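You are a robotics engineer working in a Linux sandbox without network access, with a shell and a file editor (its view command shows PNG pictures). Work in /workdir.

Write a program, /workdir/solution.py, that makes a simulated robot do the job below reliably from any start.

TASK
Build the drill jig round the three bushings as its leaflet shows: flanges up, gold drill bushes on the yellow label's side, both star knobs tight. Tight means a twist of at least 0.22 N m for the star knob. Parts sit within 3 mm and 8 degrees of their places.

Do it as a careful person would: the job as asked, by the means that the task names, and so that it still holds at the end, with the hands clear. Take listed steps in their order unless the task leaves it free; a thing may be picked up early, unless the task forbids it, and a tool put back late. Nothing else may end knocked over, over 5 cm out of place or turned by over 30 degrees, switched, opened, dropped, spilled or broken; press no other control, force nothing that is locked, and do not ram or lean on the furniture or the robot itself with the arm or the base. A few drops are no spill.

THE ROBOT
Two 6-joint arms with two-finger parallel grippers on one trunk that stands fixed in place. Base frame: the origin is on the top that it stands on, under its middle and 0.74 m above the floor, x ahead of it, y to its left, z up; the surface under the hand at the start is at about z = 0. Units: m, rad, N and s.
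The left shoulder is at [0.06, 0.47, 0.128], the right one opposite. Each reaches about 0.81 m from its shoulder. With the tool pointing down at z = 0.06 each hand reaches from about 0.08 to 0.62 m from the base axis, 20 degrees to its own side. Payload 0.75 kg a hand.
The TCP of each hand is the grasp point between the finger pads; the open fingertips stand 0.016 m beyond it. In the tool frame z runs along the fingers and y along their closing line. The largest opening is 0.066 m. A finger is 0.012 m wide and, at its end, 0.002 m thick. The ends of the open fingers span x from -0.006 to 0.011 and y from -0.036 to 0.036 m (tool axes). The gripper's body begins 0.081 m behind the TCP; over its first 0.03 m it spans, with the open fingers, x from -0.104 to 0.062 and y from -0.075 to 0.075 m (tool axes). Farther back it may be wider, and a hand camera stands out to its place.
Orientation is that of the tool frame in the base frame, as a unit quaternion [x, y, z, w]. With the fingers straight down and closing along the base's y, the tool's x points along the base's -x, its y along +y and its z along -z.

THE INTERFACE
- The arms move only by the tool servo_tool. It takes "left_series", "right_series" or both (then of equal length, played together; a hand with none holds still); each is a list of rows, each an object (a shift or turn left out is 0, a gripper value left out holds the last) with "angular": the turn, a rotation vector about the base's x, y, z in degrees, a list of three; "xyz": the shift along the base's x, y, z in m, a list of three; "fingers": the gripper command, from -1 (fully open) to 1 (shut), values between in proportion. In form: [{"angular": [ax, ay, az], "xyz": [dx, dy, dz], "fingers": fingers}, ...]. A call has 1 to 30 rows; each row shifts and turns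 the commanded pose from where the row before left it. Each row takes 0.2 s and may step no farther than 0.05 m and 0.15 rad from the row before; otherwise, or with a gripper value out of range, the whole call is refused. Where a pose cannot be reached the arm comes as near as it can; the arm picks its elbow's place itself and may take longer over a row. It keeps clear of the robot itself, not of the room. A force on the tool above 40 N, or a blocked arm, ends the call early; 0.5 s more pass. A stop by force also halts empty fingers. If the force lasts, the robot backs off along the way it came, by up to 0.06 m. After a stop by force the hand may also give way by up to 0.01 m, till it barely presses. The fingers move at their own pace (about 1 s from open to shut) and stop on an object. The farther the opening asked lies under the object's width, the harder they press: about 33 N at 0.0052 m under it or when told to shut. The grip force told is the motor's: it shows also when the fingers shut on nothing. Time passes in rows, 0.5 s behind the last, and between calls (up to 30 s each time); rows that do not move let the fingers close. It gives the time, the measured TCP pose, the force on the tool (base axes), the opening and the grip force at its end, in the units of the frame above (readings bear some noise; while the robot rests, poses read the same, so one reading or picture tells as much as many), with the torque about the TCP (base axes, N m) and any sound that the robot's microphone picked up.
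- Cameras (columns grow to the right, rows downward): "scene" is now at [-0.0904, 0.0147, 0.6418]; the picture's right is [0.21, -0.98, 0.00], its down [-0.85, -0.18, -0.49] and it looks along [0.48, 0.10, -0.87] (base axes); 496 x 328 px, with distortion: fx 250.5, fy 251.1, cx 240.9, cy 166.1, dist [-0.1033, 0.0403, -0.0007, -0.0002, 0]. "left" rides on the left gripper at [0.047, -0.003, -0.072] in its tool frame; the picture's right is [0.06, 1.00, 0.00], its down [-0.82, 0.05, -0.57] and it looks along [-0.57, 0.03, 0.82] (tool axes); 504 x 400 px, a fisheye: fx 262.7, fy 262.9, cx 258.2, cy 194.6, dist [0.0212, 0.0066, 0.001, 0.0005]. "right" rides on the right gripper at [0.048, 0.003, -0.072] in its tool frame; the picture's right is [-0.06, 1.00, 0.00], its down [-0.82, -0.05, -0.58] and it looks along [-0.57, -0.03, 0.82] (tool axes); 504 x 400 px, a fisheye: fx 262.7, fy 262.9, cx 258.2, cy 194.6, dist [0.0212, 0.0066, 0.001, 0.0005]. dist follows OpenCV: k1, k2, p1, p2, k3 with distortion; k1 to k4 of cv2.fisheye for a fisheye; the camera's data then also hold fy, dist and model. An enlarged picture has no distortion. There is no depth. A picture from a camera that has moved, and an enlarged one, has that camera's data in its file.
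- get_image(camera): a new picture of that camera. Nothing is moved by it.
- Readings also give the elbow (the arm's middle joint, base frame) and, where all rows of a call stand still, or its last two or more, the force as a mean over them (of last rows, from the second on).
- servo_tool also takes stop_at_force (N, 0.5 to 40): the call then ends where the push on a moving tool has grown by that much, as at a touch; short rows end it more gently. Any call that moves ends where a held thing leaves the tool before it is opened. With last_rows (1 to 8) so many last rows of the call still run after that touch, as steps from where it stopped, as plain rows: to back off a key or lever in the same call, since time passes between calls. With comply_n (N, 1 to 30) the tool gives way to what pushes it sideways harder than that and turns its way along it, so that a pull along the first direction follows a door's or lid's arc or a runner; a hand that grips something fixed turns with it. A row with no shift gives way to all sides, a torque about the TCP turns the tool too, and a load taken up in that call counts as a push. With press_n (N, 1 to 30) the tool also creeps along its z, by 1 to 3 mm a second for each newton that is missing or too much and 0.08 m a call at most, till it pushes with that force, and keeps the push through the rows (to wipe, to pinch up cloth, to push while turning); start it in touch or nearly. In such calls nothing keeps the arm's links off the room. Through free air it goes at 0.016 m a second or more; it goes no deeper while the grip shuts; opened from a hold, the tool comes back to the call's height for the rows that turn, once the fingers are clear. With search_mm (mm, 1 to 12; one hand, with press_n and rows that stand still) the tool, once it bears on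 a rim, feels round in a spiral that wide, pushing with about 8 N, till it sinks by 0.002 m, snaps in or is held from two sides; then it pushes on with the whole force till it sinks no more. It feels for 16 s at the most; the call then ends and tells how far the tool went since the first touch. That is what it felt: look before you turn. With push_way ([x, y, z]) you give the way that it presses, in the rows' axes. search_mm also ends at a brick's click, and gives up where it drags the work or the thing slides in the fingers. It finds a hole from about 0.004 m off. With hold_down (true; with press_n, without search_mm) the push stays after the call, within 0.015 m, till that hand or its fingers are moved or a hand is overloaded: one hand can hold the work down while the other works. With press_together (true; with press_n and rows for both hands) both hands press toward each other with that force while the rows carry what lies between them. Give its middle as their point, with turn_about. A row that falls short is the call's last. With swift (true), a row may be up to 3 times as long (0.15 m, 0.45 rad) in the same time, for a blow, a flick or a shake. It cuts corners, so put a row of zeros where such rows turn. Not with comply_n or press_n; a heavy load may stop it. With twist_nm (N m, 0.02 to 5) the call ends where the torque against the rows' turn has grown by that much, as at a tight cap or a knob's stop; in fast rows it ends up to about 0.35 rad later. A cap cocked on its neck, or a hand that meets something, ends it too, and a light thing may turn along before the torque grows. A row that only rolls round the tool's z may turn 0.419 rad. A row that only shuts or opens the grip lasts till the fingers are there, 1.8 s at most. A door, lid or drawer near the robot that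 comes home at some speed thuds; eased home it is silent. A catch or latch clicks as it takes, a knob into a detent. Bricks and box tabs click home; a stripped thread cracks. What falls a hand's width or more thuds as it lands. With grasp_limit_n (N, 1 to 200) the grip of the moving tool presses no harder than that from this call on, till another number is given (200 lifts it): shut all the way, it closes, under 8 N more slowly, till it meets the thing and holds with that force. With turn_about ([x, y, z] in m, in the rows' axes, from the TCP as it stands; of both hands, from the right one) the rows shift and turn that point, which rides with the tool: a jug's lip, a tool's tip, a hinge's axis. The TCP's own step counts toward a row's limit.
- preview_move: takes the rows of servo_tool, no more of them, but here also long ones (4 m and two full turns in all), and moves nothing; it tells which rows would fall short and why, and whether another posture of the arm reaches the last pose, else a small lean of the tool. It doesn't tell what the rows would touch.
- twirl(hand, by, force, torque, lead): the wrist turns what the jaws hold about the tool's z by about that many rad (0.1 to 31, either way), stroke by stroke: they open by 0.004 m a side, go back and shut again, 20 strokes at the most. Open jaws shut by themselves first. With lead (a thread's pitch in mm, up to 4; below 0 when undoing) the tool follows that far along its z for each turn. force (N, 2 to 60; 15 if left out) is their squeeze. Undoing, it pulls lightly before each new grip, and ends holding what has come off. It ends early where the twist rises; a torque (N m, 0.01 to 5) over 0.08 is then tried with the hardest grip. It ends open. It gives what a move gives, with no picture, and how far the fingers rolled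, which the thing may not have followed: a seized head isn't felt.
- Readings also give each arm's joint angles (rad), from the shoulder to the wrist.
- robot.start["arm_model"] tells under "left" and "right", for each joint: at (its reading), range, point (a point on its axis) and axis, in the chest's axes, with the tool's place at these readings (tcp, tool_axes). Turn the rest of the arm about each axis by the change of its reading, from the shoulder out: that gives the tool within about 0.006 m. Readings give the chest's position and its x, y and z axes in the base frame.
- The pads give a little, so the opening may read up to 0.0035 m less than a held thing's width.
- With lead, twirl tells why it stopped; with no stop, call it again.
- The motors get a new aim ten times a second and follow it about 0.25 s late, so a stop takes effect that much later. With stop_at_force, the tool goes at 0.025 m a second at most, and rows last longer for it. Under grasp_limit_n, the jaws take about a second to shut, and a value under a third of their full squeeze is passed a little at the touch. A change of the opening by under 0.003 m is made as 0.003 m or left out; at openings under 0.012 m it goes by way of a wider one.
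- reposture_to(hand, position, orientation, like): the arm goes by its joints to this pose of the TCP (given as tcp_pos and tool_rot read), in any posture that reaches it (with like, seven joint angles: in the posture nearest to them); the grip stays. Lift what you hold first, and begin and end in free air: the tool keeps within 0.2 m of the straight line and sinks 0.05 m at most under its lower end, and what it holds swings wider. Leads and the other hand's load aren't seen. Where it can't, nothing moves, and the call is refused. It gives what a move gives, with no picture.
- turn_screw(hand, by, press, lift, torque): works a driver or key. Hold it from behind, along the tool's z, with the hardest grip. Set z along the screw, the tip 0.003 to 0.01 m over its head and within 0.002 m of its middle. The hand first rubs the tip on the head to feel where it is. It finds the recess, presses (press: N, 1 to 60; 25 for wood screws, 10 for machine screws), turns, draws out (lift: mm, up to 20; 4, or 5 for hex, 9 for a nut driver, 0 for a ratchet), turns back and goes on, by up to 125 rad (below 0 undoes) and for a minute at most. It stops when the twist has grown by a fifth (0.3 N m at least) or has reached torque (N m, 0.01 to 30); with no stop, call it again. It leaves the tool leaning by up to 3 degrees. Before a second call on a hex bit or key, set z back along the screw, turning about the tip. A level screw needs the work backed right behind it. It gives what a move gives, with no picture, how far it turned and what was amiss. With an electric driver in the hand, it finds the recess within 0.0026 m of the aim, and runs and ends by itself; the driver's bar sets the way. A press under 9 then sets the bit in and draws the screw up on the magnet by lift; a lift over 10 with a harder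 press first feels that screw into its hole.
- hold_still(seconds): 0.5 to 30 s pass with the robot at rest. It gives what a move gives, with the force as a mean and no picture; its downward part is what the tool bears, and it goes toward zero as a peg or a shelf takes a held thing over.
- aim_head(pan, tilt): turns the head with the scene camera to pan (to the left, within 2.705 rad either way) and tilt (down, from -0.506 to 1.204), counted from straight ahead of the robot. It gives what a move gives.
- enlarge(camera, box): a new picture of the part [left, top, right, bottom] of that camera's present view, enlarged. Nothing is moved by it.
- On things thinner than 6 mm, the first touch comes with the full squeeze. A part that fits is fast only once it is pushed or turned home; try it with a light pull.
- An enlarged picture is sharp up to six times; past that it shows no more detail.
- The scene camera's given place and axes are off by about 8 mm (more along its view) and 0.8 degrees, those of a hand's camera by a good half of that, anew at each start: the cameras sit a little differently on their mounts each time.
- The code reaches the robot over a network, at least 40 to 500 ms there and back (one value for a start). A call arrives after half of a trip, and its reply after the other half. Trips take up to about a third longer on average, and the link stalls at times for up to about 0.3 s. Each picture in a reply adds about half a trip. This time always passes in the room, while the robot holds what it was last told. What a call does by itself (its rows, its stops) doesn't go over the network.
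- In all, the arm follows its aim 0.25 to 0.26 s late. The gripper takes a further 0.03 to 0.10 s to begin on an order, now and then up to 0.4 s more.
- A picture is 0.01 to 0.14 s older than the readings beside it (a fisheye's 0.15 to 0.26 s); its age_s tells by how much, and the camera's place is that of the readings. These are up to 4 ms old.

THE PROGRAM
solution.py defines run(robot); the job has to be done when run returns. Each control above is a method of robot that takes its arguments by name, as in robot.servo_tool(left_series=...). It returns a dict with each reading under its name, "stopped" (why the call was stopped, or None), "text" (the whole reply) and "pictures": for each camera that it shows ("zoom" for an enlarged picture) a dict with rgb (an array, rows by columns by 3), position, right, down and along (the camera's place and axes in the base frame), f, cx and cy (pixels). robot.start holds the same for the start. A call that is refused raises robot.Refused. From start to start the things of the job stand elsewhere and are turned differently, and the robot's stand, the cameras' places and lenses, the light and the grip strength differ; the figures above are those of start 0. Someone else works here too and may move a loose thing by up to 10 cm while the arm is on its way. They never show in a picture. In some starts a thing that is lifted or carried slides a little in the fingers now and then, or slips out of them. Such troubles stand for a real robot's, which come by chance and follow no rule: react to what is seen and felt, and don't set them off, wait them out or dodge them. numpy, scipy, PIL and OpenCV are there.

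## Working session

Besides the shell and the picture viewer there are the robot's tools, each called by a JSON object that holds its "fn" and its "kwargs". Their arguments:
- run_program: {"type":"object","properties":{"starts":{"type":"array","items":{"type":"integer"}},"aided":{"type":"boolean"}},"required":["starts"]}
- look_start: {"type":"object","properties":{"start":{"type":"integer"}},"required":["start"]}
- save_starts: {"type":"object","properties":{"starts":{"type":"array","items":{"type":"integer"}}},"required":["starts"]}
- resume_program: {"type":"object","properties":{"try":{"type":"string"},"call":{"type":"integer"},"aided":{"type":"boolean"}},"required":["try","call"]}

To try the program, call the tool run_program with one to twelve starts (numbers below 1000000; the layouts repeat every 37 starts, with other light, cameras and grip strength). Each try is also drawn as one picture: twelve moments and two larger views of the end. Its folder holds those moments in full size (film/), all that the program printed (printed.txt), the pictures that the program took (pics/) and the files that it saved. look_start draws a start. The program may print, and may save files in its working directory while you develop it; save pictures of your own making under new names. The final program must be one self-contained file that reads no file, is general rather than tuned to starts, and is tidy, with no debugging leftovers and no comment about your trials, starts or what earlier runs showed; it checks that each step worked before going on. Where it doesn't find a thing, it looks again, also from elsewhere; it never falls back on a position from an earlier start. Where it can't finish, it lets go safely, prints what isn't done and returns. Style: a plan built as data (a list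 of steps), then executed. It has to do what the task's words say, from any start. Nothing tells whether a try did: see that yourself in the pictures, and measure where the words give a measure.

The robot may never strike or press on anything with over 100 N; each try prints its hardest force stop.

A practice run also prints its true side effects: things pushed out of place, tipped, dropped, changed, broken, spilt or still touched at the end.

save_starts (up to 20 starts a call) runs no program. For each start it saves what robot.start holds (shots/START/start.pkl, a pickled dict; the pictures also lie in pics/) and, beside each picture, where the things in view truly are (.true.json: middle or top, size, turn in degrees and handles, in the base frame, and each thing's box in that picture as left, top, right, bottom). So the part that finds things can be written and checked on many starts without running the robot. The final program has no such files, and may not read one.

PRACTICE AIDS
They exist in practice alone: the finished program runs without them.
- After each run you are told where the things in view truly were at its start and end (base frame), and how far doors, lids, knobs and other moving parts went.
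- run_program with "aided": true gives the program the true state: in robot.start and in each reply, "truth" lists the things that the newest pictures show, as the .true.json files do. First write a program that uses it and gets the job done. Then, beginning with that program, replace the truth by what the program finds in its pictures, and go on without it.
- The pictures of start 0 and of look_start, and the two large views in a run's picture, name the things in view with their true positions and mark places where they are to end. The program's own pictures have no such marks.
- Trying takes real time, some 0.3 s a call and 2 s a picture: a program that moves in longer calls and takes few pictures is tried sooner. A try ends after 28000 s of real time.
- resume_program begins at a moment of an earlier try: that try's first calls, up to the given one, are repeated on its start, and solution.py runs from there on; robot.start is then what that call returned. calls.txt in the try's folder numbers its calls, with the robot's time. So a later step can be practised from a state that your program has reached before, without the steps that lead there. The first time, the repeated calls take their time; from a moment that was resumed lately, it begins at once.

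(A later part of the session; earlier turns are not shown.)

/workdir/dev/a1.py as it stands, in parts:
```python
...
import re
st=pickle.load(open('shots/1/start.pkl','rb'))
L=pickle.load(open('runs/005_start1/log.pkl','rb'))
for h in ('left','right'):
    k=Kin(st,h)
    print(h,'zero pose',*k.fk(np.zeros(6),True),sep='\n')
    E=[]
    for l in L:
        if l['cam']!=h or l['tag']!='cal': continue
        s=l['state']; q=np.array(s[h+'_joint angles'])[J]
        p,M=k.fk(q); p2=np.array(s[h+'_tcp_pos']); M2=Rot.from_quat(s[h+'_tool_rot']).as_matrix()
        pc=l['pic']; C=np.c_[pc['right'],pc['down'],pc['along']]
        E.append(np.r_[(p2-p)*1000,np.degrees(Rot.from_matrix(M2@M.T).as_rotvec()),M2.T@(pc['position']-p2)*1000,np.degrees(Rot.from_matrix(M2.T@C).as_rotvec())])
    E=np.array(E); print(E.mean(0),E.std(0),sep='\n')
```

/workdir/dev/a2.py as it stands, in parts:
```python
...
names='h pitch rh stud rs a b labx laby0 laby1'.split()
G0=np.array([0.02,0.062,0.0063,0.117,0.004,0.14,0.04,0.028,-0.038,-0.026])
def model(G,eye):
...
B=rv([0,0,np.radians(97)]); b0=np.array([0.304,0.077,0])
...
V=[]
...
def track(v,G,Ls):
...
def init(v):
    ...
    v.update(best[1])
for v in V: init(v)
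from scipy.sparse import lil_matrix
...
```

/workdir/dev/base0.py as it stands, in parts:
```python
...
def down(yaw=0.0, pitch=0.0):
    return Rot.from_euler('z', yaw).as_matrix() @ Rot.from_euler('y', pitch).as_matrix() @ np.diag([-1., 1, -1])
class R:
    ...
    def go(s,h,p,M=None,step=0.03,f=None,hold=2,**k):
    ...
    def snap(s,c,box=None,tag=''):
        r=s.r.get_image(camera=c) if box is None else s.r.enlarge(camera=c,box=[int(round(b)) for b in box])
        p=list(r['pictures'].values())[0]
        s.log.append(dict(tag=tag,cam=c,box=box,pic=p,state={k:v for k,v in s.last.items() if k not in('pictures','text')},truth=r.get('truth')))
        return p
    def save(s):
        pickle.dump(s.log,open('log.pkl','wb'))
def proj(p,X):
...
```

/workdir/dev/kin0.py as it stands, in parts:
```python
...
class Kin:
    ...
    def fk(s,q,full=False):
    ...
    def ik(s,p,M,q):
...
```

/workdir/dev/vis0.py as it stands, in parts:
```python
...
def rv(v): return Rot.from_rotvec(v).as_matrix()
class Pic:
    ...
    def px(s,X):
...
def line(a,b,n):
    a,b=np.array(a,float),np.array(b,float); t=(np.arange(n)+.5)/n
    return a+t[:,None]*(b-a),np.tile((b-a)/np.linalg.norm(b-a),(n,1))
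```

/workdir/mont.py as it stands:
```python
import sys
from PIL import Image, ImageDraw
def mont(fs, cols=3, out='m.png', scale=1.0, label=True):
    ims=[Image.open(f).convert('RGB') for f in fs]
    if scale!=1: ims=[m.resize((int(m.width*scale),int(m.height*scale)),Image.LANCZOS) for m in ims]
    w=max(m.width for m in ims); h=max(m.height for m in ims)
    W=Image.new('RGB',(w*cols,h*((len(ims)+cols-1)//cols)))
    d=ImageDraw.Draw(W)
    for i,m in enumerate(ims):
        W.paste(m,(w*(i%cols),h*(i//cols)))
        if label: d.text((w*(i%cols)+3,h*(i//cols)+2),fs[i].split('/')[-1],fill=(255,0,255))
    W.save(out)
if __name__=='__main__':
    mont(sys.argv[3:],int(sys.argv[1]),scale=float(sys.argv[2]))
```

View /workdir/m.png

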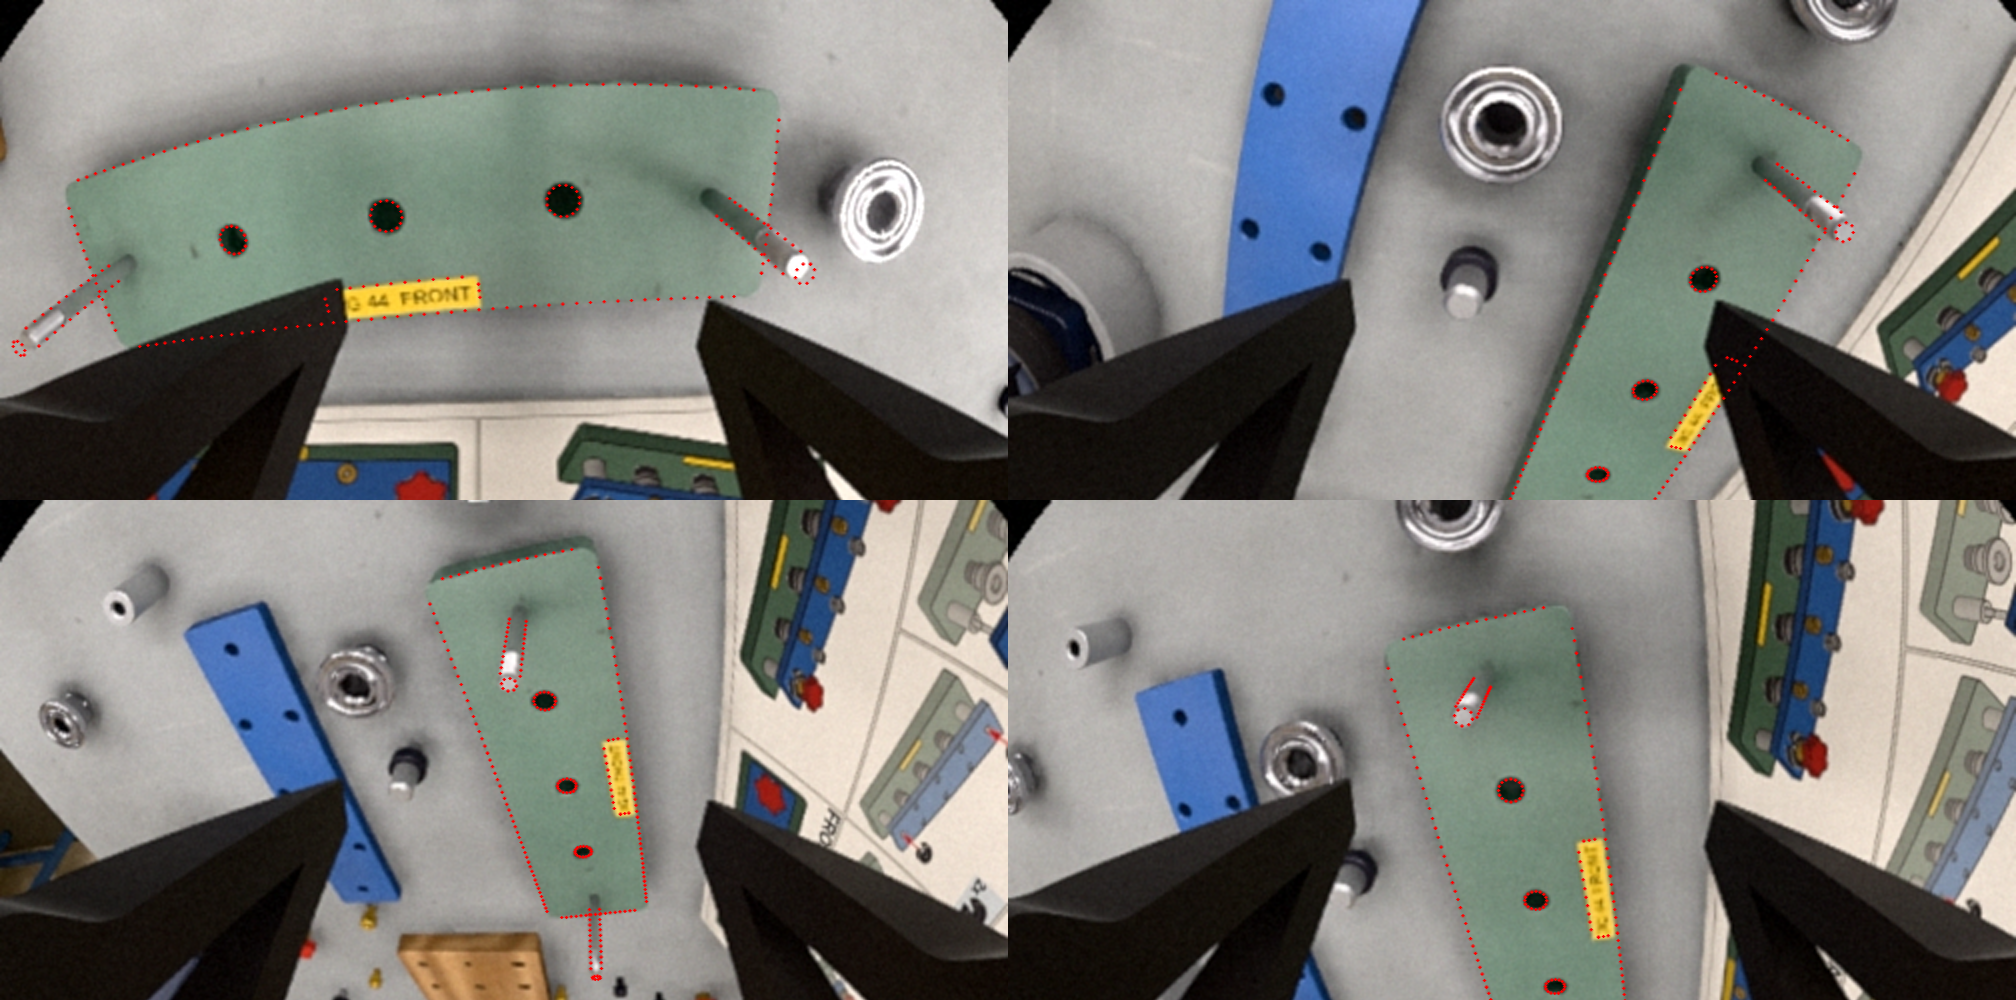

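```bash
cd /workdir; python3 - <<'E'
s=open('dev/a2.py').read()
s=s.replace("0.0063,0.117,0.004,0.14,0.04,0.028,","0.0058,0.115,0.0038,0.14,0.04,0.030,")
a=s.index("for v in V: init(v)")
s=s[:a]+'''
st=pickle.load(open('shots/1/start.pkl','rb'))
K={h:Kin(st,h) for h in('left','right')}
def grav(k,q):
    p,M,P,A=k.fk(q,True)
    com=[(P[1]+P[2])/2,(P[2]+P[4])/2,(P[4]+p)/2]; m=[0.8,0.7,0.8]; first=[1,2,4]
    return np.array([sum(mm*9.8*np.cross(c-P[j],[0,0,-1])@A[j] for c,mm,f in zip(com,m,first) if (j<=f or (f==2 and j==3) or (f==4))) for j in range(6)])
for h in K:
    vs=[v for v in V if v['l']['cam']==h]
    mp=[];mC=[]
    for v in vs:
        q=np.array(v['l']['state'][h+'_joint angles'])[J]; p,M=K[h].fk(q); mp.append(M.T@(v['pic'].p-p)); mC.append(M.T@v['pic'].C)
    mp=np.mean(mp,0); mC=Rot.from_matrix(mC).mean().as_matrix(); K[h].mp=mp; K[h].mC=mC
    for v in vs:
        M=v['pic'].C@mC.T; v['q']=K[h].ik(v['pic'].p-M@mp,M,np.array(v['l']['state'][h+'_joint angles'])[J]); v['tau']=grav(K[h],v['q'])
def pred(v,x):
    k=K[v['l']['cam']]; q=v['q']+x[:6]+np.r_[0,x[6],x[7],x[8],x[8],0]*v['tau']
    p,M=k.fk(q); p,C=p+M@(k.mp+x[9:12]),M@k.mC@rv(x[12:15])
    Bm=B@rv([0,0,x[17]])
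    return Bm.T@(p-b0-[x[15],x[16],x[18]]),Bm.T@C
sig=np.r_[[.03]*6,.005,.005,.02,[.004]*3,[.008]*3,.002,.002,.01,.001]
X={}
for h,seed in(('left',[0,13,15,17,18,20,22,25,27,30]),('right',[40])):
    vs=[v for v in V if v['l']['cam']==h]
    for i in seed: init(V[i])
    good=[V[i] for i in seed]
    for it in range(5):
        def f(x):
            out=[x/sig*.3]
            for v in good:
                p,C=pred(v,x); P,T=model(G,v['eye']); out.append(((v['pic'].px((P-p)@C)-v['tgt'])*v['n']).sum(1)[v['ok']&(abs(v['res0'])<1)]*.3)
            return np.concatenate(out)
        for v in good: v['res0']=np.zeros(len(v['ok'])); v['res0'][v['ok']]=v['res']
        o=least_squares(f,np.zeros(19),loss='soft_l1',f_scale=0.3,x_scale=sig); x=o.x
        good=[]
        for v in vs:
            v['p'],v['C']=pred(v,x); track(v,G,[5,3,2,2] if it<3 else [3,2,2]); p,C=pred(v,x)
            v['dev']=np.r_[B@(v['p']-p)*1000,np.degrees(B@Rot.from_matrix(v['C']@C.T).as_rotvec())]
            if (abs(v['res'])<.5).mean()>.68 and v['ok'].sum()>90: good.append(v)
        print(h,len(good),np.median(abs(o.fun))/.3,(x*1000).round(1))
    X[h]=x
    for v in vs:
        p,C=pred(v,x); P,T=model(G,v['eye']); du=v['pic'].px((P-p)@C)-v['pic'].px((P-v['p'])@v['C'])
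        print(v['l']['tag'],v['dev'].round(2),v['ok'].sum(),(abs(v['res'])<.5).sum(),du[v['ok']].mean(0).round(2),v['q'].round(2))
pickle.dump([{k:x for k,x in v.items() if k not in('pic','l','mask')}|dict(cam=v['l']['cam'],state=v['l']['state']) for v in V],open('dev/poses005.pkl','wb'))
'''
open('dev/a3.py','w').write(s)
E
time python3 dev/a3.py
```

```text
left 32 0.2770475813474806 [  0.9   3.7 -14.7  -1.9   9.5  -6.5   0.1   1.4   5.   -1.8  -1.2   5.6  -4.2  -2.8  -1.    0.6  -0.1  -5.2   2.3]
left 32 0.309577702529899 [ 0.3  2.5 -8.7 -1.4 10.2 -7.6 -0.  -0.2  3.8 -1.6 -1.2  4.8 -5.3 -2.8 -0.9  0.3  0.3 -5.7  3.8]
left 33 0.3112601259660418 [  0.3   2.6 -10.4  -1.4   9.9  -7.6   0.    0.3   3.8  -1.6  -1.2   4.9  -5.2  -2.8  -1.    0.4   0.2  -5.7   3.7]
left 33 0.31109399779015956 [ 0.4  2.6 -9.8 -1.5 10.1 -7.5  0.   0.1  3.9 -1.5 -1.2  4.8 -5.3 -2.8 -1.   0.3  0.3 -5.7  3.7]
left 33 0.31184865482288615 [ 0.4  2.5 -9.9 -1.5 10.  -7.4  0.   0.2  3.6 -1.6 -1.2  4.8 -5.2 -2.9 -1.   0.3  0.3 -5.6  3.8]
step [ 0.33 -0.27  0.07  0.02  0.11  0.04] 218 172 [-0.17 -0.01] [ 0.97  0.26  1.55 -0.    1.36  0.97]
step [ 0.17 -0.01 -0.03  0.02  0.08  0.  ] 222 180 [ 0.1  -0.14] [ 0.96  0.26  1.54 -0.    1.36  0.96]
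step [-0.24 -0.21 -0.45 -0.04  0.16 -0.03] 237 182 [-0.38 -1.16] [ 0.95  0.26  1.52 -0.    1.37  0.95]
step [ 0.66  0.02  0.55 -0.09 -0.01 -0.01] 236 184 [-0.5   1.09] [ 0.95  0.26  1.52 -0.    1.37  0.95]
step [ 0.57  0.04  0.05 -0.04  0.1   0.03] 221 176 [-0.08  0.37] [ 0.97  0.26  1.54 -0.    1.36  0.97]
step [ 0.43  0.01  0.22  0.03  0.13 -0.  ] 223 176 [0.12 0.09] [ 0.96  0.26  1.54 -0.    1.36  0.96]
step [ 0.53  0.04  0.27 -0.03  0.27  0.  ] 235 190 [-0.08 -0.37] [ 0.95  0.26  1.52 -0.    1.37  0.95]
step [ 0.44 -0.35 -0.12  0.03  0.12  0.03] 218 175 [-0.23  0.  ] [ 0.97  0.25  1.56 -0.    1.36  0.96]
step [-0.17 -0.14 -0.11  0.    0.07  0.02] 217 175 [-0.11 -0.58] [ 0.95  0.23  1.58 -0.    1.35  0.95]
step [ 0.08  0.55 -0.1   0.05  0.16  0.02] 219 165 [ 0.98 -0.57] [ 0.96  0.23  1.58 -0.    1.35  0.96]
step [ 0.49  0.63  0.12 -0.06  0.05  0.03] 224 185 [0.5  0.49] [0.97 0.23 1.56 0.   1.35 0.97]
step [ 0.38 -0.45  1.12 -0.16 -0.05 -0.01] 223 168 [-1.46  1.14] [0.96 0.23 1.57 0.   1.35 0.96]
step [ 0.01 -0.05  0.21 -0.01 -0.    0.04] 218 175 [-0.07  0.13] [0.96 0.23 1.59 0.   1.35 0.96]
cal [-2.59 -1.74  3.24  0.46 -0.76 -0.15] 257 178 [-0.06  0.11] [ 0.73  0.18  1.42 -0.04  1.63 -1.17]
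cal [ 1.06  0.03 -0.13 -0.07  0.2   0.09] 149 106 [ 0.37 -0.13] [ 1.23 -0.45  2.23 -0.09  1.28  0.87]
cal [ 2.57 -0.2   2.63  0.03  0.96  0.07] 236 177 [-0.12  0.29] [ 1.1  -0.02  1.87  0.03  1.23 -0.13]
cal [ 1.17 -1.72  2.46  0.44  0.39  0.18] 173 112 [-0.08  0.28] [ 0.81  0.02  1.69  0.02  1.52 -0.03]
cal [-1.7  -1.    3.79  0.5  -0.52 -0.08] 256 190 [-0.02  0.28] [ 0.59 -0.11  1.8   0.32  1.37 -1.21]
cal [-0.9  -1.09  1.97  0.38 -0.33 -0.07] 254 176 [0.11 0.03] [ 0.85  0.11  1.61 -0.01  1.47 -0.86]
cal [-0.82  7.14  1.12 -1.63 -0.34  0.03] 54 41 [0.37 0.95] [ 0.94  0.28  1.3  -0.23  1.49  1.33]
cal [1.04 0.99 2.89 0.13 0.54 0.05] 257 187 [0.04 0.18] [ 0.54 -0.57  2.33  0.24  1.11 -0.67]
cal [-1.23  0.63  0.9   0.08 -0.39  0.04] 206 154 [ 0.19 -0.12] [ 0.44 -0.21  2.04  0.32  1.08 -0.91]
cal [-0.92  1.9  -0.01 -0.27 -0.16 -0.25] 251 198 [0.15 0.1 ] [ 1.31  0.39  1.2  -0.28  1.69  2.01]
cal [ 1.05  0.52 -0.22 -0.22  0.24  0.05] 211 162 [ 0.01 -0.12] [ 1.28 -0.08  1.9  -0.02  1.23  0.28]
cal [ 2.35 -1.49  6.02  0.37  1.3   0.47] 128 101 [0.07 0.35] [ 1.06 -0.34  2.15 -0.13  1.16  0.64]
cal [ 4.85 -1.17  5.42  0.27  1.13  0.12] 255 178 [0.14 0.27] [ 1.12 -0.24  1.8   0.03  1.65  0.21]
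cal [ 3.52  1.75  1.75 -0.35  0.83 -0.02] 170 128 [0.14 0.11] [0.98 0.1  1.52 0.05 1.59 0.59]
cal [ 2.68 -0.62  3.4   0.31  0.77  0.06] 255 194 [-0.01  0.28] [ 0.79 -0.23  1.94  0.03  1.45 -0.5 ]
cal [ 3.18 -1.57  5.15  0.57  1.03  0.19] 163 134 [0.21 0.1 ] [ 0.9  -0.46  2.09 -0.07  1.19  0.26]
cal [-2.56 -5.37  5.5   0.99 -0.71 -0.45] 112 90 [-0.26  0.78] [ 0.52 -0.2   1.74 -0.02  1.63 -1.78]
cal [-1.94 -1.78  4.17  0.57 -0.71 -0.23] 248 173 [-0.25  0.04] [ 0.54 -0.02  1.71  0.01  1.49 -1.64]
cal [ 2.71 -0.32  1.72  0.01  0.67  0.  ] 154 130 [-0.14  0.18] [ 1.09 -0.42  2.05  0.04  1.48 -0.47]
cal [ 1.59  1.69  2.81 -0.23  0.57 -0.18] 123 102 [-0.3   0.24] [ 1.43 -0.58  2.24 -0.34  1.32  1.19]
cal [ 3.61 -0.57  3.8   0.07  1.05  0.21] 178 131 [-0.02  0.29] [ 1.07 -0.25  1.94 -0.05  1.33  0.54]
cal [ 4.14  0.1   2.99 -0.09  0.94  0.09] 239 194 [-0.13  0.36] [1.09 0.03 1.54 0.05 1.62 0.61]
right 20 0.15287557270249635 [ 21.2   4.8   6.8 -29.9 -39.8 -12.2   0.9   0.6  -2.    1.4  -0.7   1.6  -2.7   1.1  -0.1   0.1   0.3  -1.8   0.1]
right 21 0.292691517203433 [ 12.8   2.9   1.3 -22.1 -37.9 -27.9   0.1   0.9   1.8   1.   -0.6   5.5   4.5   2.8   0.3   0.8   1.4   1.3  -0. ]
right 21 0.29881914257129444 [ 13.1   4.1   1.3 -22.5 -38.6 -27.3   0.1   1.1   0.4   1.1  -0.5   5.3   4.    2.4   0.    0.8   1.5   1.1  -0.3]
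right 21 0.2977973538651828 [ 13.1   4.3   0.8 -22.5 -38.6 -27.3   0.1   1.1   0.2   1.1  -0.4   5.2   4.1   2.4  -0.    0.7   1.5   1.   -0.3]
right 21 0.2993984526160553 [ 13.1   4.3   0.9 -22.5 -38.7 -27.3   0.1   1.1   0.2   1.1  -0.4   5.2   4.2   2.4  -0.    0.8   1.5   1.   -0.3]
cal [-2.5   0.9   4.35 -0.61 -0.3  -0.31] 134 109 [ 0.03 -0.01] [ 0.83  0.08  1.49  0.06  1.36 -0.22]
cal [-1.49  3.62  5.3  -0.92 -1.1   0.68] 144 118 [ 0.17 -0.2 ] [ 0.84  0.45  1.16  0.01  1.56 -1.64]
cal [ 0.48 -0.24  0.97 -0.09 -0.29  0.16] 257 170 [-0.51 -0.53] [ 0.9   0.45  1.2   0.05  1.52 -1.18]
cal [-1.25  1.8   5.09 -0.5   0.25 -0.25] 249 183 [0.29 0.39] [ 1.19 -0.07  1.66  0.01  1.46  0.03]
cal [-0.59  0.79  2.44 -0.31 -0.11 -0.06] 253 196 [-0.08  0.27] [ 1.04  0.44  1.04 -0.02  1.74 -0.68]
cal [-2.45  1.76 -0.82 -0.33 -0.56 -0.26] 200 159 [-0.28 -0.01] [ 1.25  0.36  1.18 -0.14  1.49  0.83]
cal [-1.42  1.01  5.11 -0.5  -0.52  0.16] 255 176 [0.08 0.29] [ 0.83  0.27  1.23 -0.03  1.71 -1.31]
cal [-1.23 -0.12 -0.48  0.03 -0.14 -0.15] 214 163 [ 0.09 -0.4 ] [1.3  0.29 1.44 0.01 1.33 0.1 ]
cal [ 0.6   1.28  1.97 -0.29  0.25 -0.17] 259 189 [-0.13  0.29] [1.11 0.32 1.21 0.02 1.57 0.08]
cal [-0.05  1.38  2.64 -0.36  0.14 -0.1 ] 260 188 [0.23 0.29] [ 1.07  0.43  0.98 -0.01  1.82 -0.34]
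cal [-1.11 -0.76 -4.62  0.41 -0.69  0.11] 244 187 [-0.07 -0.27] [ 1.17 -0.14  1.93  0.02  1.03 -0.01]
cal [ 1.26  0.89  1.7  -0.24  0.32 -0.04] 220 164 [-0.2   0.22] [ 1.17  0.28  1.27  0.09  1.28 -0.24]
cal [-1.    0.42  4.09 -0.46 -0.24  0.06] 257 181 [0.32 0.38] [ 0.85  0.16  1.47  0.29  1.32 -0.9 ]
cal [-0.87  0.83  0.66 -0.16 -0.09 -0.13] 249 196 [0.08 0.08] [ 1.2   0.28  1.33 -0.04  1.34  0.29]
cal [-2.03  1.59  1.96 -0.35 -0.26 -0.08] 257 204 [0.39 0.3 ] [ 1.08  0.5   0.84  0.02  1.84 -0.58]
cal [-0.61 -0.68  1.64 -0.05 -0.54  0.09] 254 181 [-0.28 -0.17] [ 0.81  0.44  1.23  0.04  1.51 -0.97]
cal [ 0.95  1.71  4.01 -0.42  0.5  -0.22] 257 204 [-0.03  0.38] [1.2  0.16 1.41 0.   1.44 0.1 ]
cal [-0.14  1.71  3.54 -0.44  0.39 -0.3 ] 244 183 [0.05 0.1 ] [ 1.21  0.14  1.5  -0.07  1.3   0.36]
cal [-1.68  0.48  2.1  -0.26 -0.6   0.09] 196 148 [-0.07  0.15] [ 0.86  0.3   1.32  0.16  1.25 -0.49]
cal [-0.71  1.13  1.27 -0.29 -0.17 -0.  ] 253 182 [-0.12  0.13] [ 1.11  0.53  0.86  0.05  1.7  -0.45]
cal [-1.2  -0.04  0.7  -0.15 -0.33  0.04] 255 176 [ 0.21 -0.23] [ 1.05  0.41  1.27  0.12  1.33 -0.51]
cal [-0.42  1.05  2.1  -0.39 -0.21  0.07] 258 200 [-0.14  0.06] [ 1.04  0.51  1.02 -0.01  1.66 -0.88]
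real	0m23.017s
user	0m29.487s
sys	0m0.168s
```

```bash
cd /workdir; cat dev/base0.py - > solution.py <<'E'
def run(robot):
    r=R(robot)
    r.go('right',[0.25,-0.33,0.2],down())
    r.go('left',[0.3,0.1,0.2],down(-np.pi/2))
    r.last=robot.aim_head(pan=0.25,tilt=0.75)
    p=r.snap('scene'); u=proj(p,[0.3,0.1,0.29]); r.snap('scene',[u[0]-75,u[1]-50,u[0]+75,u[1]+50],'grip')
    r.go('left',[0.25,0.12,0.2],down(0))
    r.go('right',[0.25,-0.1,0.25],down(np.pi/2,-1.0))
    r.snap('right',None,'grip')
    r.go('right',[0.25,-0.33,0.2],down())
    r.go('left',[0.25,0.12,0.2],down(0))
    r.go('right',[0.25,-0.33,0.2],down())
    def side(h,X,yaw,half,pitch=-0.5,d=0.13,z=0.085,tag=''):
        M=down(yaw,pitch); t=np.array([X[0]-d*np.cos(yaw),X[1]-d*np.sin(yaw),z])
        r.go(h,[*r.cmd[h][0][:2],0.17]); r.go(h,[t[0],t[1],0.17],M); r.go(h,t,M,hold=4)
        p=r.snap(h); u=proj(p,X)
        r.snap(h,[u[0]-half,u[1]-half,u[0]+half,u[1]+half],tag)
    side('left',[0.284,0.268,0.013],-1.3,45,tag='bushing')
    side('left',[0.29,0.191,0.045],-0.6,65,d=0.15,tag='stud')
    side('left',[0.209,0.098,0.022],-0.6,45,d=0.11,tag='spigot')
    side('left',[0.087,0.249,0.018],-1.9,45,d=0.03,pitch=-0.2,tag='pillar')
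    side('left',[0.382,0.463,0.005],0,45,d=0.09,tag='washer')
    r.go('left',[0.25,0.4,0.2],down())
    side('right',[0.389,-0.265,0.011],0.3,42,d=0.09,tag='bush')
    side('right',[0.445,-0.285,0.015],0.2,45,d=0.11,tag='knob')
    side('right',[0.114,-0.079,0.011],1.5,42,d=0.09,tag='gold')
    side('right',[0.05,-0.125,0.015],1.6,45,d=0.11,tag='knob')
    r.go('right',[0.1,-0.15,0.17]); r.go('right',[0.125,0.0,0.12],down(np.pi/2),hold=4)
    p=r.snap('right')
    for X in([0.125,-0.035,0.012],[0.125,0.018,0.012]):
        u=proj(p,X); r.snap('right',[u[0]-60,u[1]-60,u[0]+60,u[1]+60],'plate')
    r.snap('right',[140,110,380,350],'fingers')
    r.save()
E
```

```text
(no output)
```

{"fn": "run_program", "kwargs": {"starts": [1]}}

```text
start 1: the program crashed; ended at 86 s after 61 calls; force stops 0; side effects: none; picture: runs/006_start1/film.png
truly, at the start (base frame, m): jig base middle [0.304, 0.077, 0.045], turned 97.0 degrees; locating spigot middle [0.001, -0.263, 0.022], turned 162.0 degrees; undrilled bushing middle [0.284, 0.268, 0.013], turned -77.0 degrees; gold drill bush middle [0.278, -0.244, 0.011], turned -15.0 degrees; black drill bush middle [0.233, -0.346, 0.007], turned 105.0 degrees; locating spigot middle [0.209, 0.098, 0.022], turned -94.0 degrees; undrilled bushing middle [0.198, 0.162, 0.013], turned 177.0 degrees; gold drill bush middle [0.114, -0.079, 0.011], turned -32.0 degrees; black drill bush middle [0.389, -0.265, 0.011], turned 156.0 degrees; locating spigot middle [0.26, -0.33, 0.012], turned 6.0 degrees; undrilled bushing middle [-0.041, 0.188, 0.013], turned 135.0 degrees; gold drill bush middle [0.072, -0.204, 0.011], turned -147.0 degrees; black drill bush middle [0.343, -0.224, 0.011], turned -95.0 degrees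; bush plate middle [0.125, 0.08, 0.006], turned -90.0 degrees; spacer pillar middle [0.087, 0.249, 0.018], turned 90.0 degrees; slotted washer middle [0.382, 0.463, 0.005], turned -35.0 degrees
truly, at the end (base frame, m): jig base middle [0.304, 0.077, 0.045], turned 97.0 degrees; undrilled bushing middle [0.284, 0.268, 0.013], turned -77.0 degrees; black drill bush middle [0.233, -0.346, 0.007], turned 105.0 degrees; locating spigot middle [0.209, 0.098, 0.022], turned -94.0 degrees; undrilled bushing middle [0.198, 0.162, 0.013], turned 177.0 degrees; gold drill bush middle [0.114, -0.079, 0.011], turned -32.0 degrees; black drill bush middle [0.389, -0.265, 0.011], turned 156.0 degrees; bush plate middle [0.125, 0.08, 0.006], turned -90.0 degrees; spacer pillar middle [0.087, 0.249, 0.018], turned 90.0 degrees; slotted washer middle [0.382, 0.463, 0.005], turned -35.0 degrees; spacer pillar middle [0.225, 0.551, 0.018], turned 37.0 degrees; slotted washer middle [0.197, 0.377, 0.005], turned -3.0 degrees; star knob middle [0.443, -0.275, 0.013], turned 147.0 degrees; star knob middle [0.016, -0.12, 0.013], turned -160.0 degrees; bush block middle [0.195, -0.2, 0.011], turned -90.0 degrees; jig leaflet middle [0.493, 0.117, 0.133], turned -86.0 degrees
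 0.9415 0.1073] F [4.0, 2.4, 1.2] w 0.0661
go right [ 0.303  -0.2916  0.085 ] err [-1.1197 -2.4032 10.4   ] [ 0.8185 -0.0602  0.5884] F [0.2, 0.4, 2.3] w 0.0661
go right [ 0.303  -0.2916  0.17  ] err [-1.8197 -4.9032 -2.5   ] [-0.2102  0.9931  0.247 ] F [0.7, 0.7, -3.9] w 0.0661
go right [ 0.3372 -0.3069  0.17  ] err [-4.4927 -3.5464  3.7   ] [0.5266 0.5441 0.6507] F [-4.2, -2.0, -2.4] w 0.0661
go right [ 0.3372 -0.3069  0.085 ] err [-1.9927 -2.5464  9.3   ] [ 0.6555 -0.1692  0.4353] F [-1.8, 0.0, 2.0] w 0.0661
go right [ 0.3372 -0.3069  0.17  ] err [-2.0927 -2.9464 -1.8   ] [-0.3329  1.0444  0.567 ] F [0.9, 1.0, -2.5] w 0.0661
go right [ 0.1076 -0.1688  0.17  ] err [-0.5337 -5.6255  3.7   ] [-0.3674  0.8771  0.3464] F [0.2, -4.0, -0.6] w 0.0661
go right [ 0.1076 -0.1688  0.085 ] err [-1.9337 -1.8255  8.5   ] [0.2988 0.8134 0.5034] F [1.3, -0.3, 2.8] w 0.0661
go right [ 0.1076 -0.1688  0.17  ] err [-2.3337 -2.3255 -2.1   ] [-1.2642  1.1049  0.5614] F [0.8, 0.0, -2.7] w 0.0661
STOP stopped in row 4 (right hand): the arm was blocked (upper arm on something outside); the commanded pose is now the measured one
go right [ 0.0532 -0.235   0.17  ] err [26.5881 34.7531 -1.5   ] [-1.3378  1.0465 -2.5719] F [-1.3, -1.5, -3.7] w 0.0661
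go right [ 0.0532 -0.235   0.085 ] err [28.5881 36.2531  5.1   ] [-0.5118  1.0215 -3.0826] F [0.0, 0.6, 3.0] w 0.0661
go right [ 0.1  -0.15  0.17] err [28.1 32.7 -0.7] [-1.0051  1.1516 -2.9645] F [-1.6, -3.1, -2.4] w 0.0661
go right [0.125 0.    0.12 ] err [30.7 34.2 -1. ] [-0.8102 -0.162  -3.0788] F [-1.4, -8.0, -2.2] w 0.0661
Traceback (most recent call last):
  File "solution.py", line 79, in run
    u=proj(p,X); r.snap('right',[u[0]-60,u[1]-60,u[0]+60,u[1]+60],'plate')
                 ~~~~~~^^^^^^^^^^^^^^^^^^^^^^^^^^^^^^^^^^^^^^^^^^^^^^^^^^^
  File "solution.py", line 31, in snap
    r=s.r.get_image(camera=c) if box is None else s.r.enlarge(camera=c,box=[int(round(b)) for b in box])
                                                  ~~~~~~~~~~~^^^^^^^^^^^^^^^^^^^^^^^^^^^^^^^^^^^^^^^^^^^
Refused: -62 is not a number from 0 to 400
```

```bash
cd /workdir; ls runs/006_start1/ runs/006_start1/film | tr '\n' ' '; python3 mont.py 4 1 $(ls runs/006_start1/pics/*zoom.png | head -1) $(ls runs/006_start1/pics/*right.png | sed -n 2p) $(ls runs/006_start1/pics/*zoom.png | tail -n +2) $(ls runs/006_start1/film/* | sed -n 11p | head -1)
```

```text
runs/006_start1/: calls.txt film film.png pics printed.txt solution.py  runs/006_start1/film: 00_0s.png 01_6s.png 02_15s.png 03_20s.png 04_32s.png 05_38s.png 06_53s.png 07_58s.png 08_70s.png 09_75s.png 10_85s.png 11_86s.png 
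```

View /workdir/m.png

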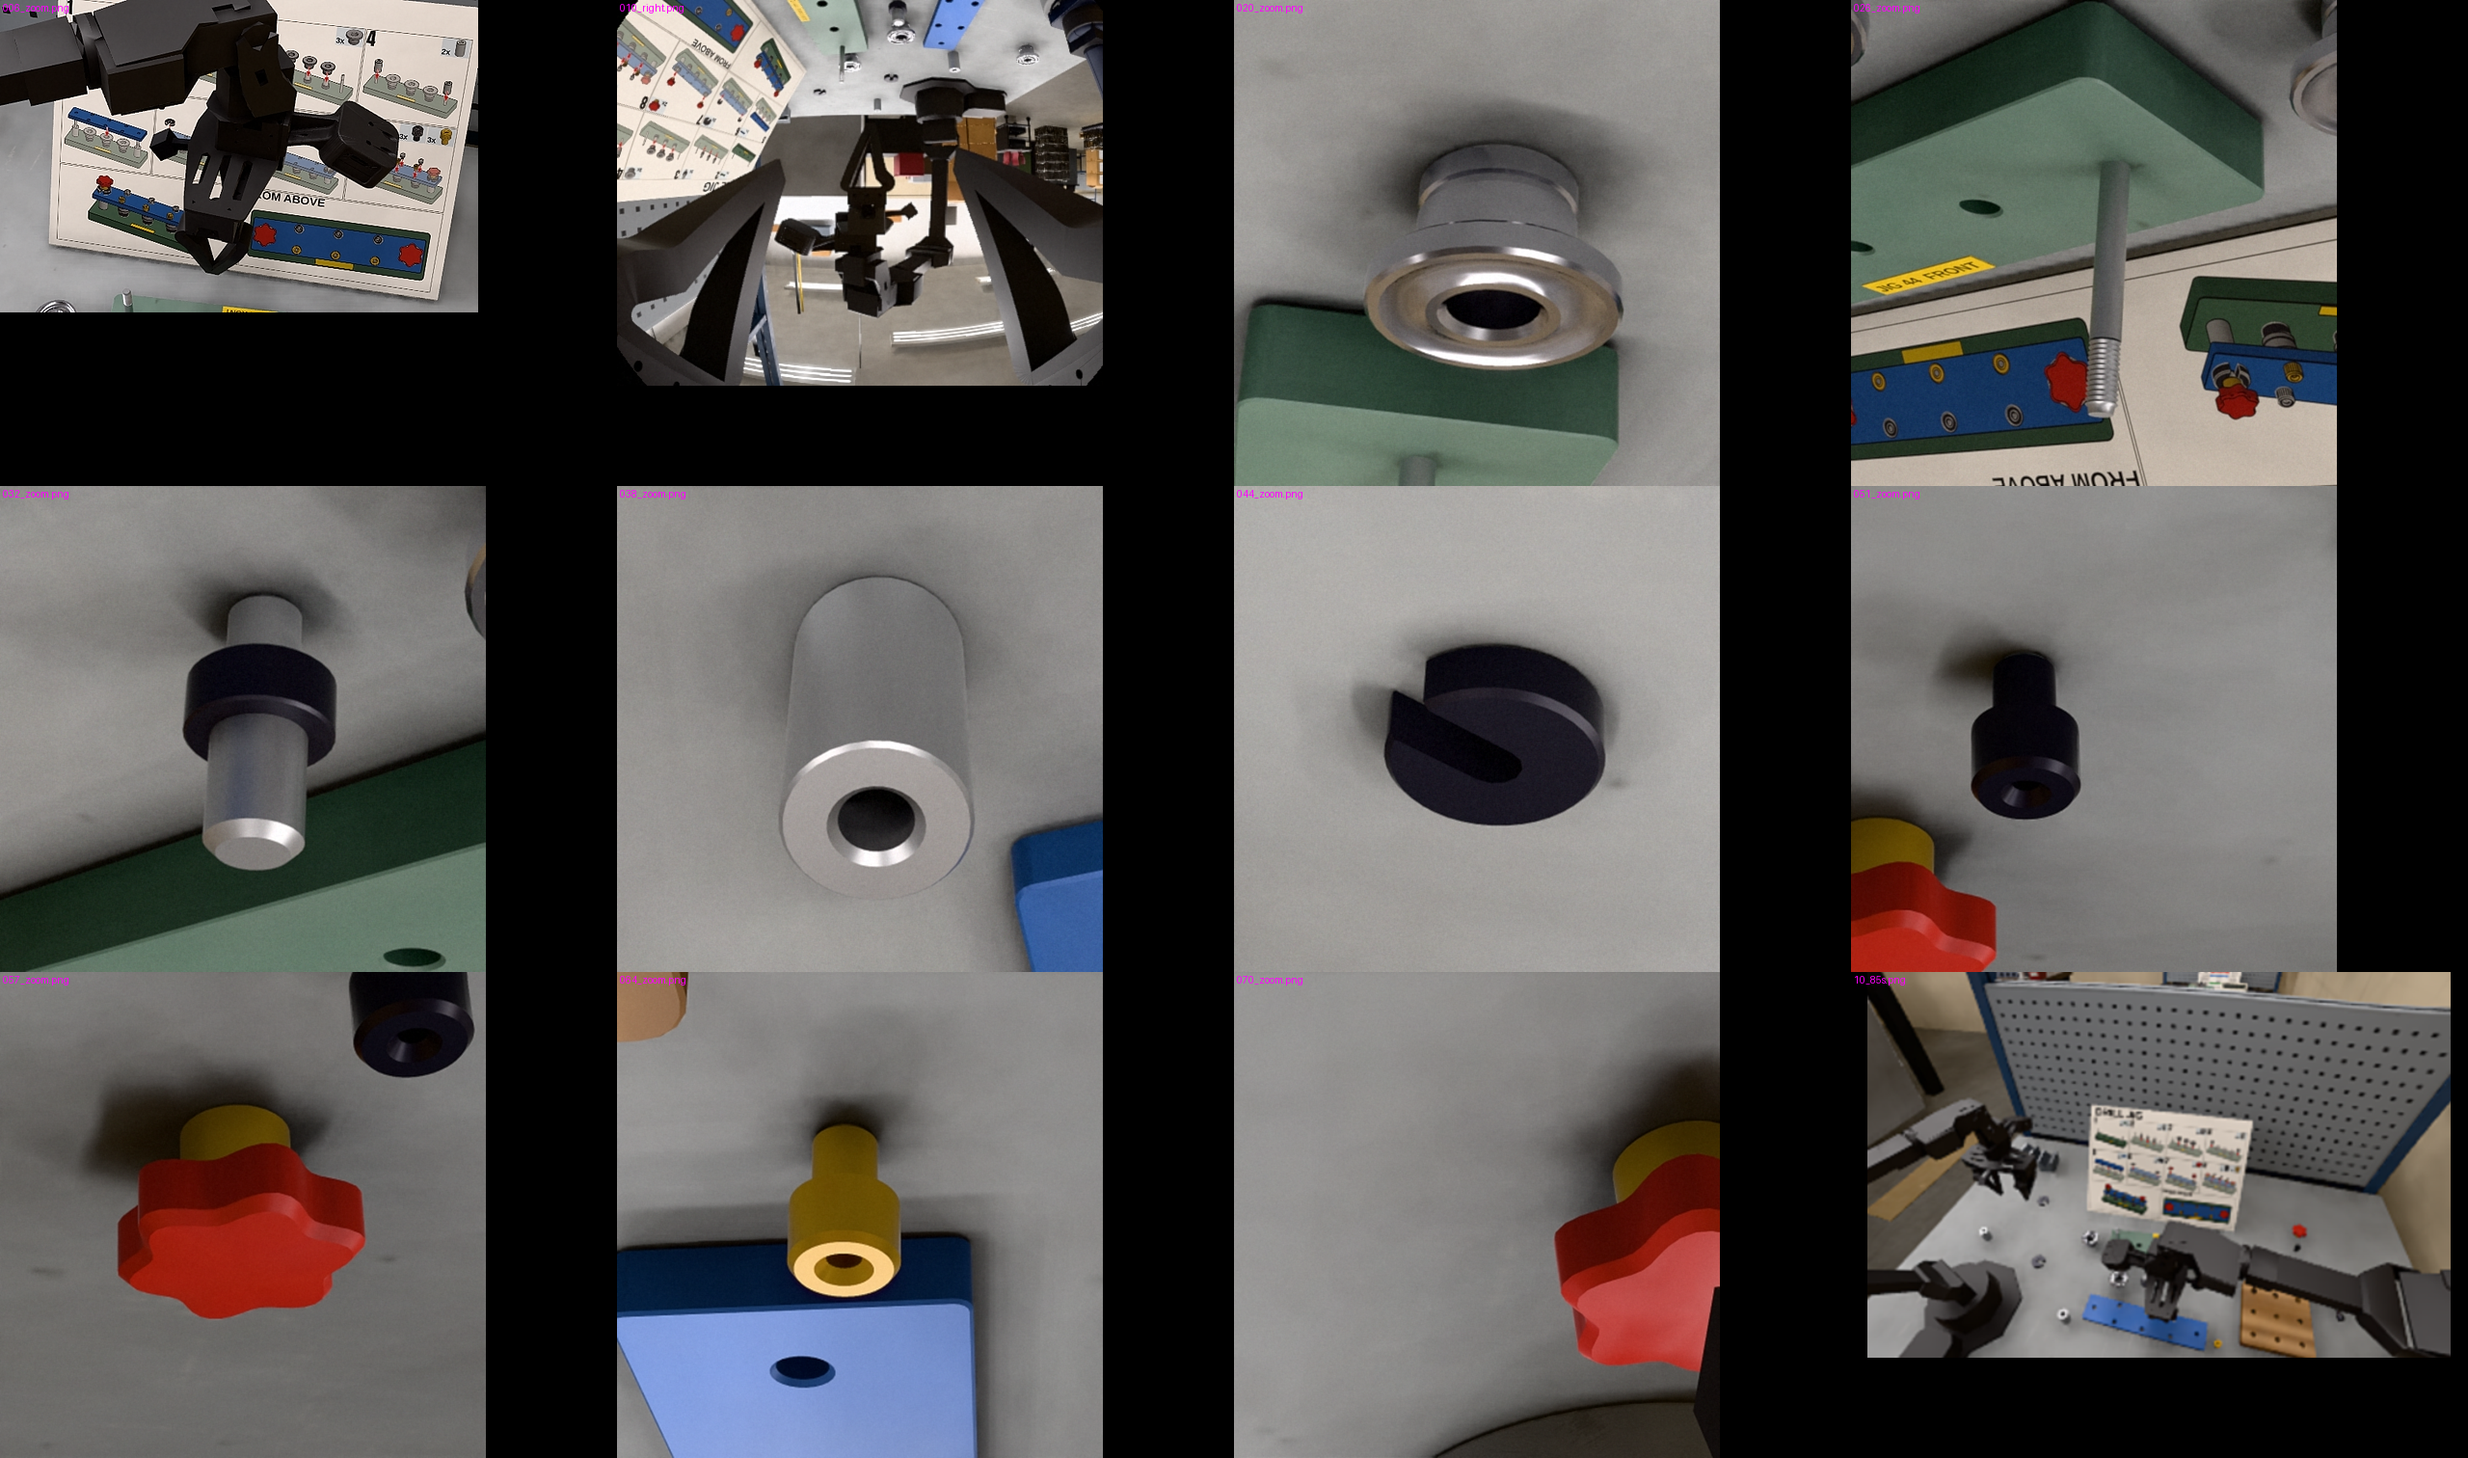

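```bash
cd /workdir; cat > dev/a4.py <<'E'
import sys; sys.path.insert(0,'dev')
from kin0 import *
from vis0 import *
ims=[]
for s in (0,1,2,4,6,9,10,11):
    st=pickle.load(open(f'shots/{s}/start.pkl','rb')); pic=Pic(st['pictures']['scene'])
    ys,xs=np.meshgrid(np.arange(0.9,-0.9,-0.004),np.arange(0.9,-0.3,-0.004))
    u=pic.px((np.dstack([xs,ys,0*xs])-pic.p)@pic.C).astype(np.float32)
    im=cv2.remap(pic.rgb,u[...,0],u[...,1],cv2.INTER_LINEAR)
    for y in(-0.6,-0.7,0.6,0.7): cv2.line(im,(int((0.9-y)/.004),0),(int((0.9-y)/.004),300),(255,0,0))
    for x in(0,0.5,0.6,0.7): cv2.line(im,(0,int((0.9-x)/.004)),(450,int((0.9-x)/.004)),(255,0,0))
    ims.append(im)
cv2.imwrite('m.png',np.vstack([np.hstack(ims[i:i+4]) for i in(0,4)])[...,::-1])
k=Kin(st,'right')
from base0 import down
q=k.ik(np.array([0.08,-0.2,0.169]),down(1.55,-.5),[1.5,-.5,2,0,1,0]); print(q,k.fk(q,True)[2])
E
python3 dev/a4.py
```

```text
[ 1.4682 -0.5899  2.3827  0.0521  0.8517 -0.1069] [[ 0.0601 -0.4699  0.0799]
 [ 0.0601 -0.4699  0.1279]
 [ 0.0481 -0.5867  0.4104]
 [ 0.0681 -0.3927  0.3663]
 [ 0.0781 -0.2957  0.3443]
 [ 0.0791 -0.2456  0.2524]]
```

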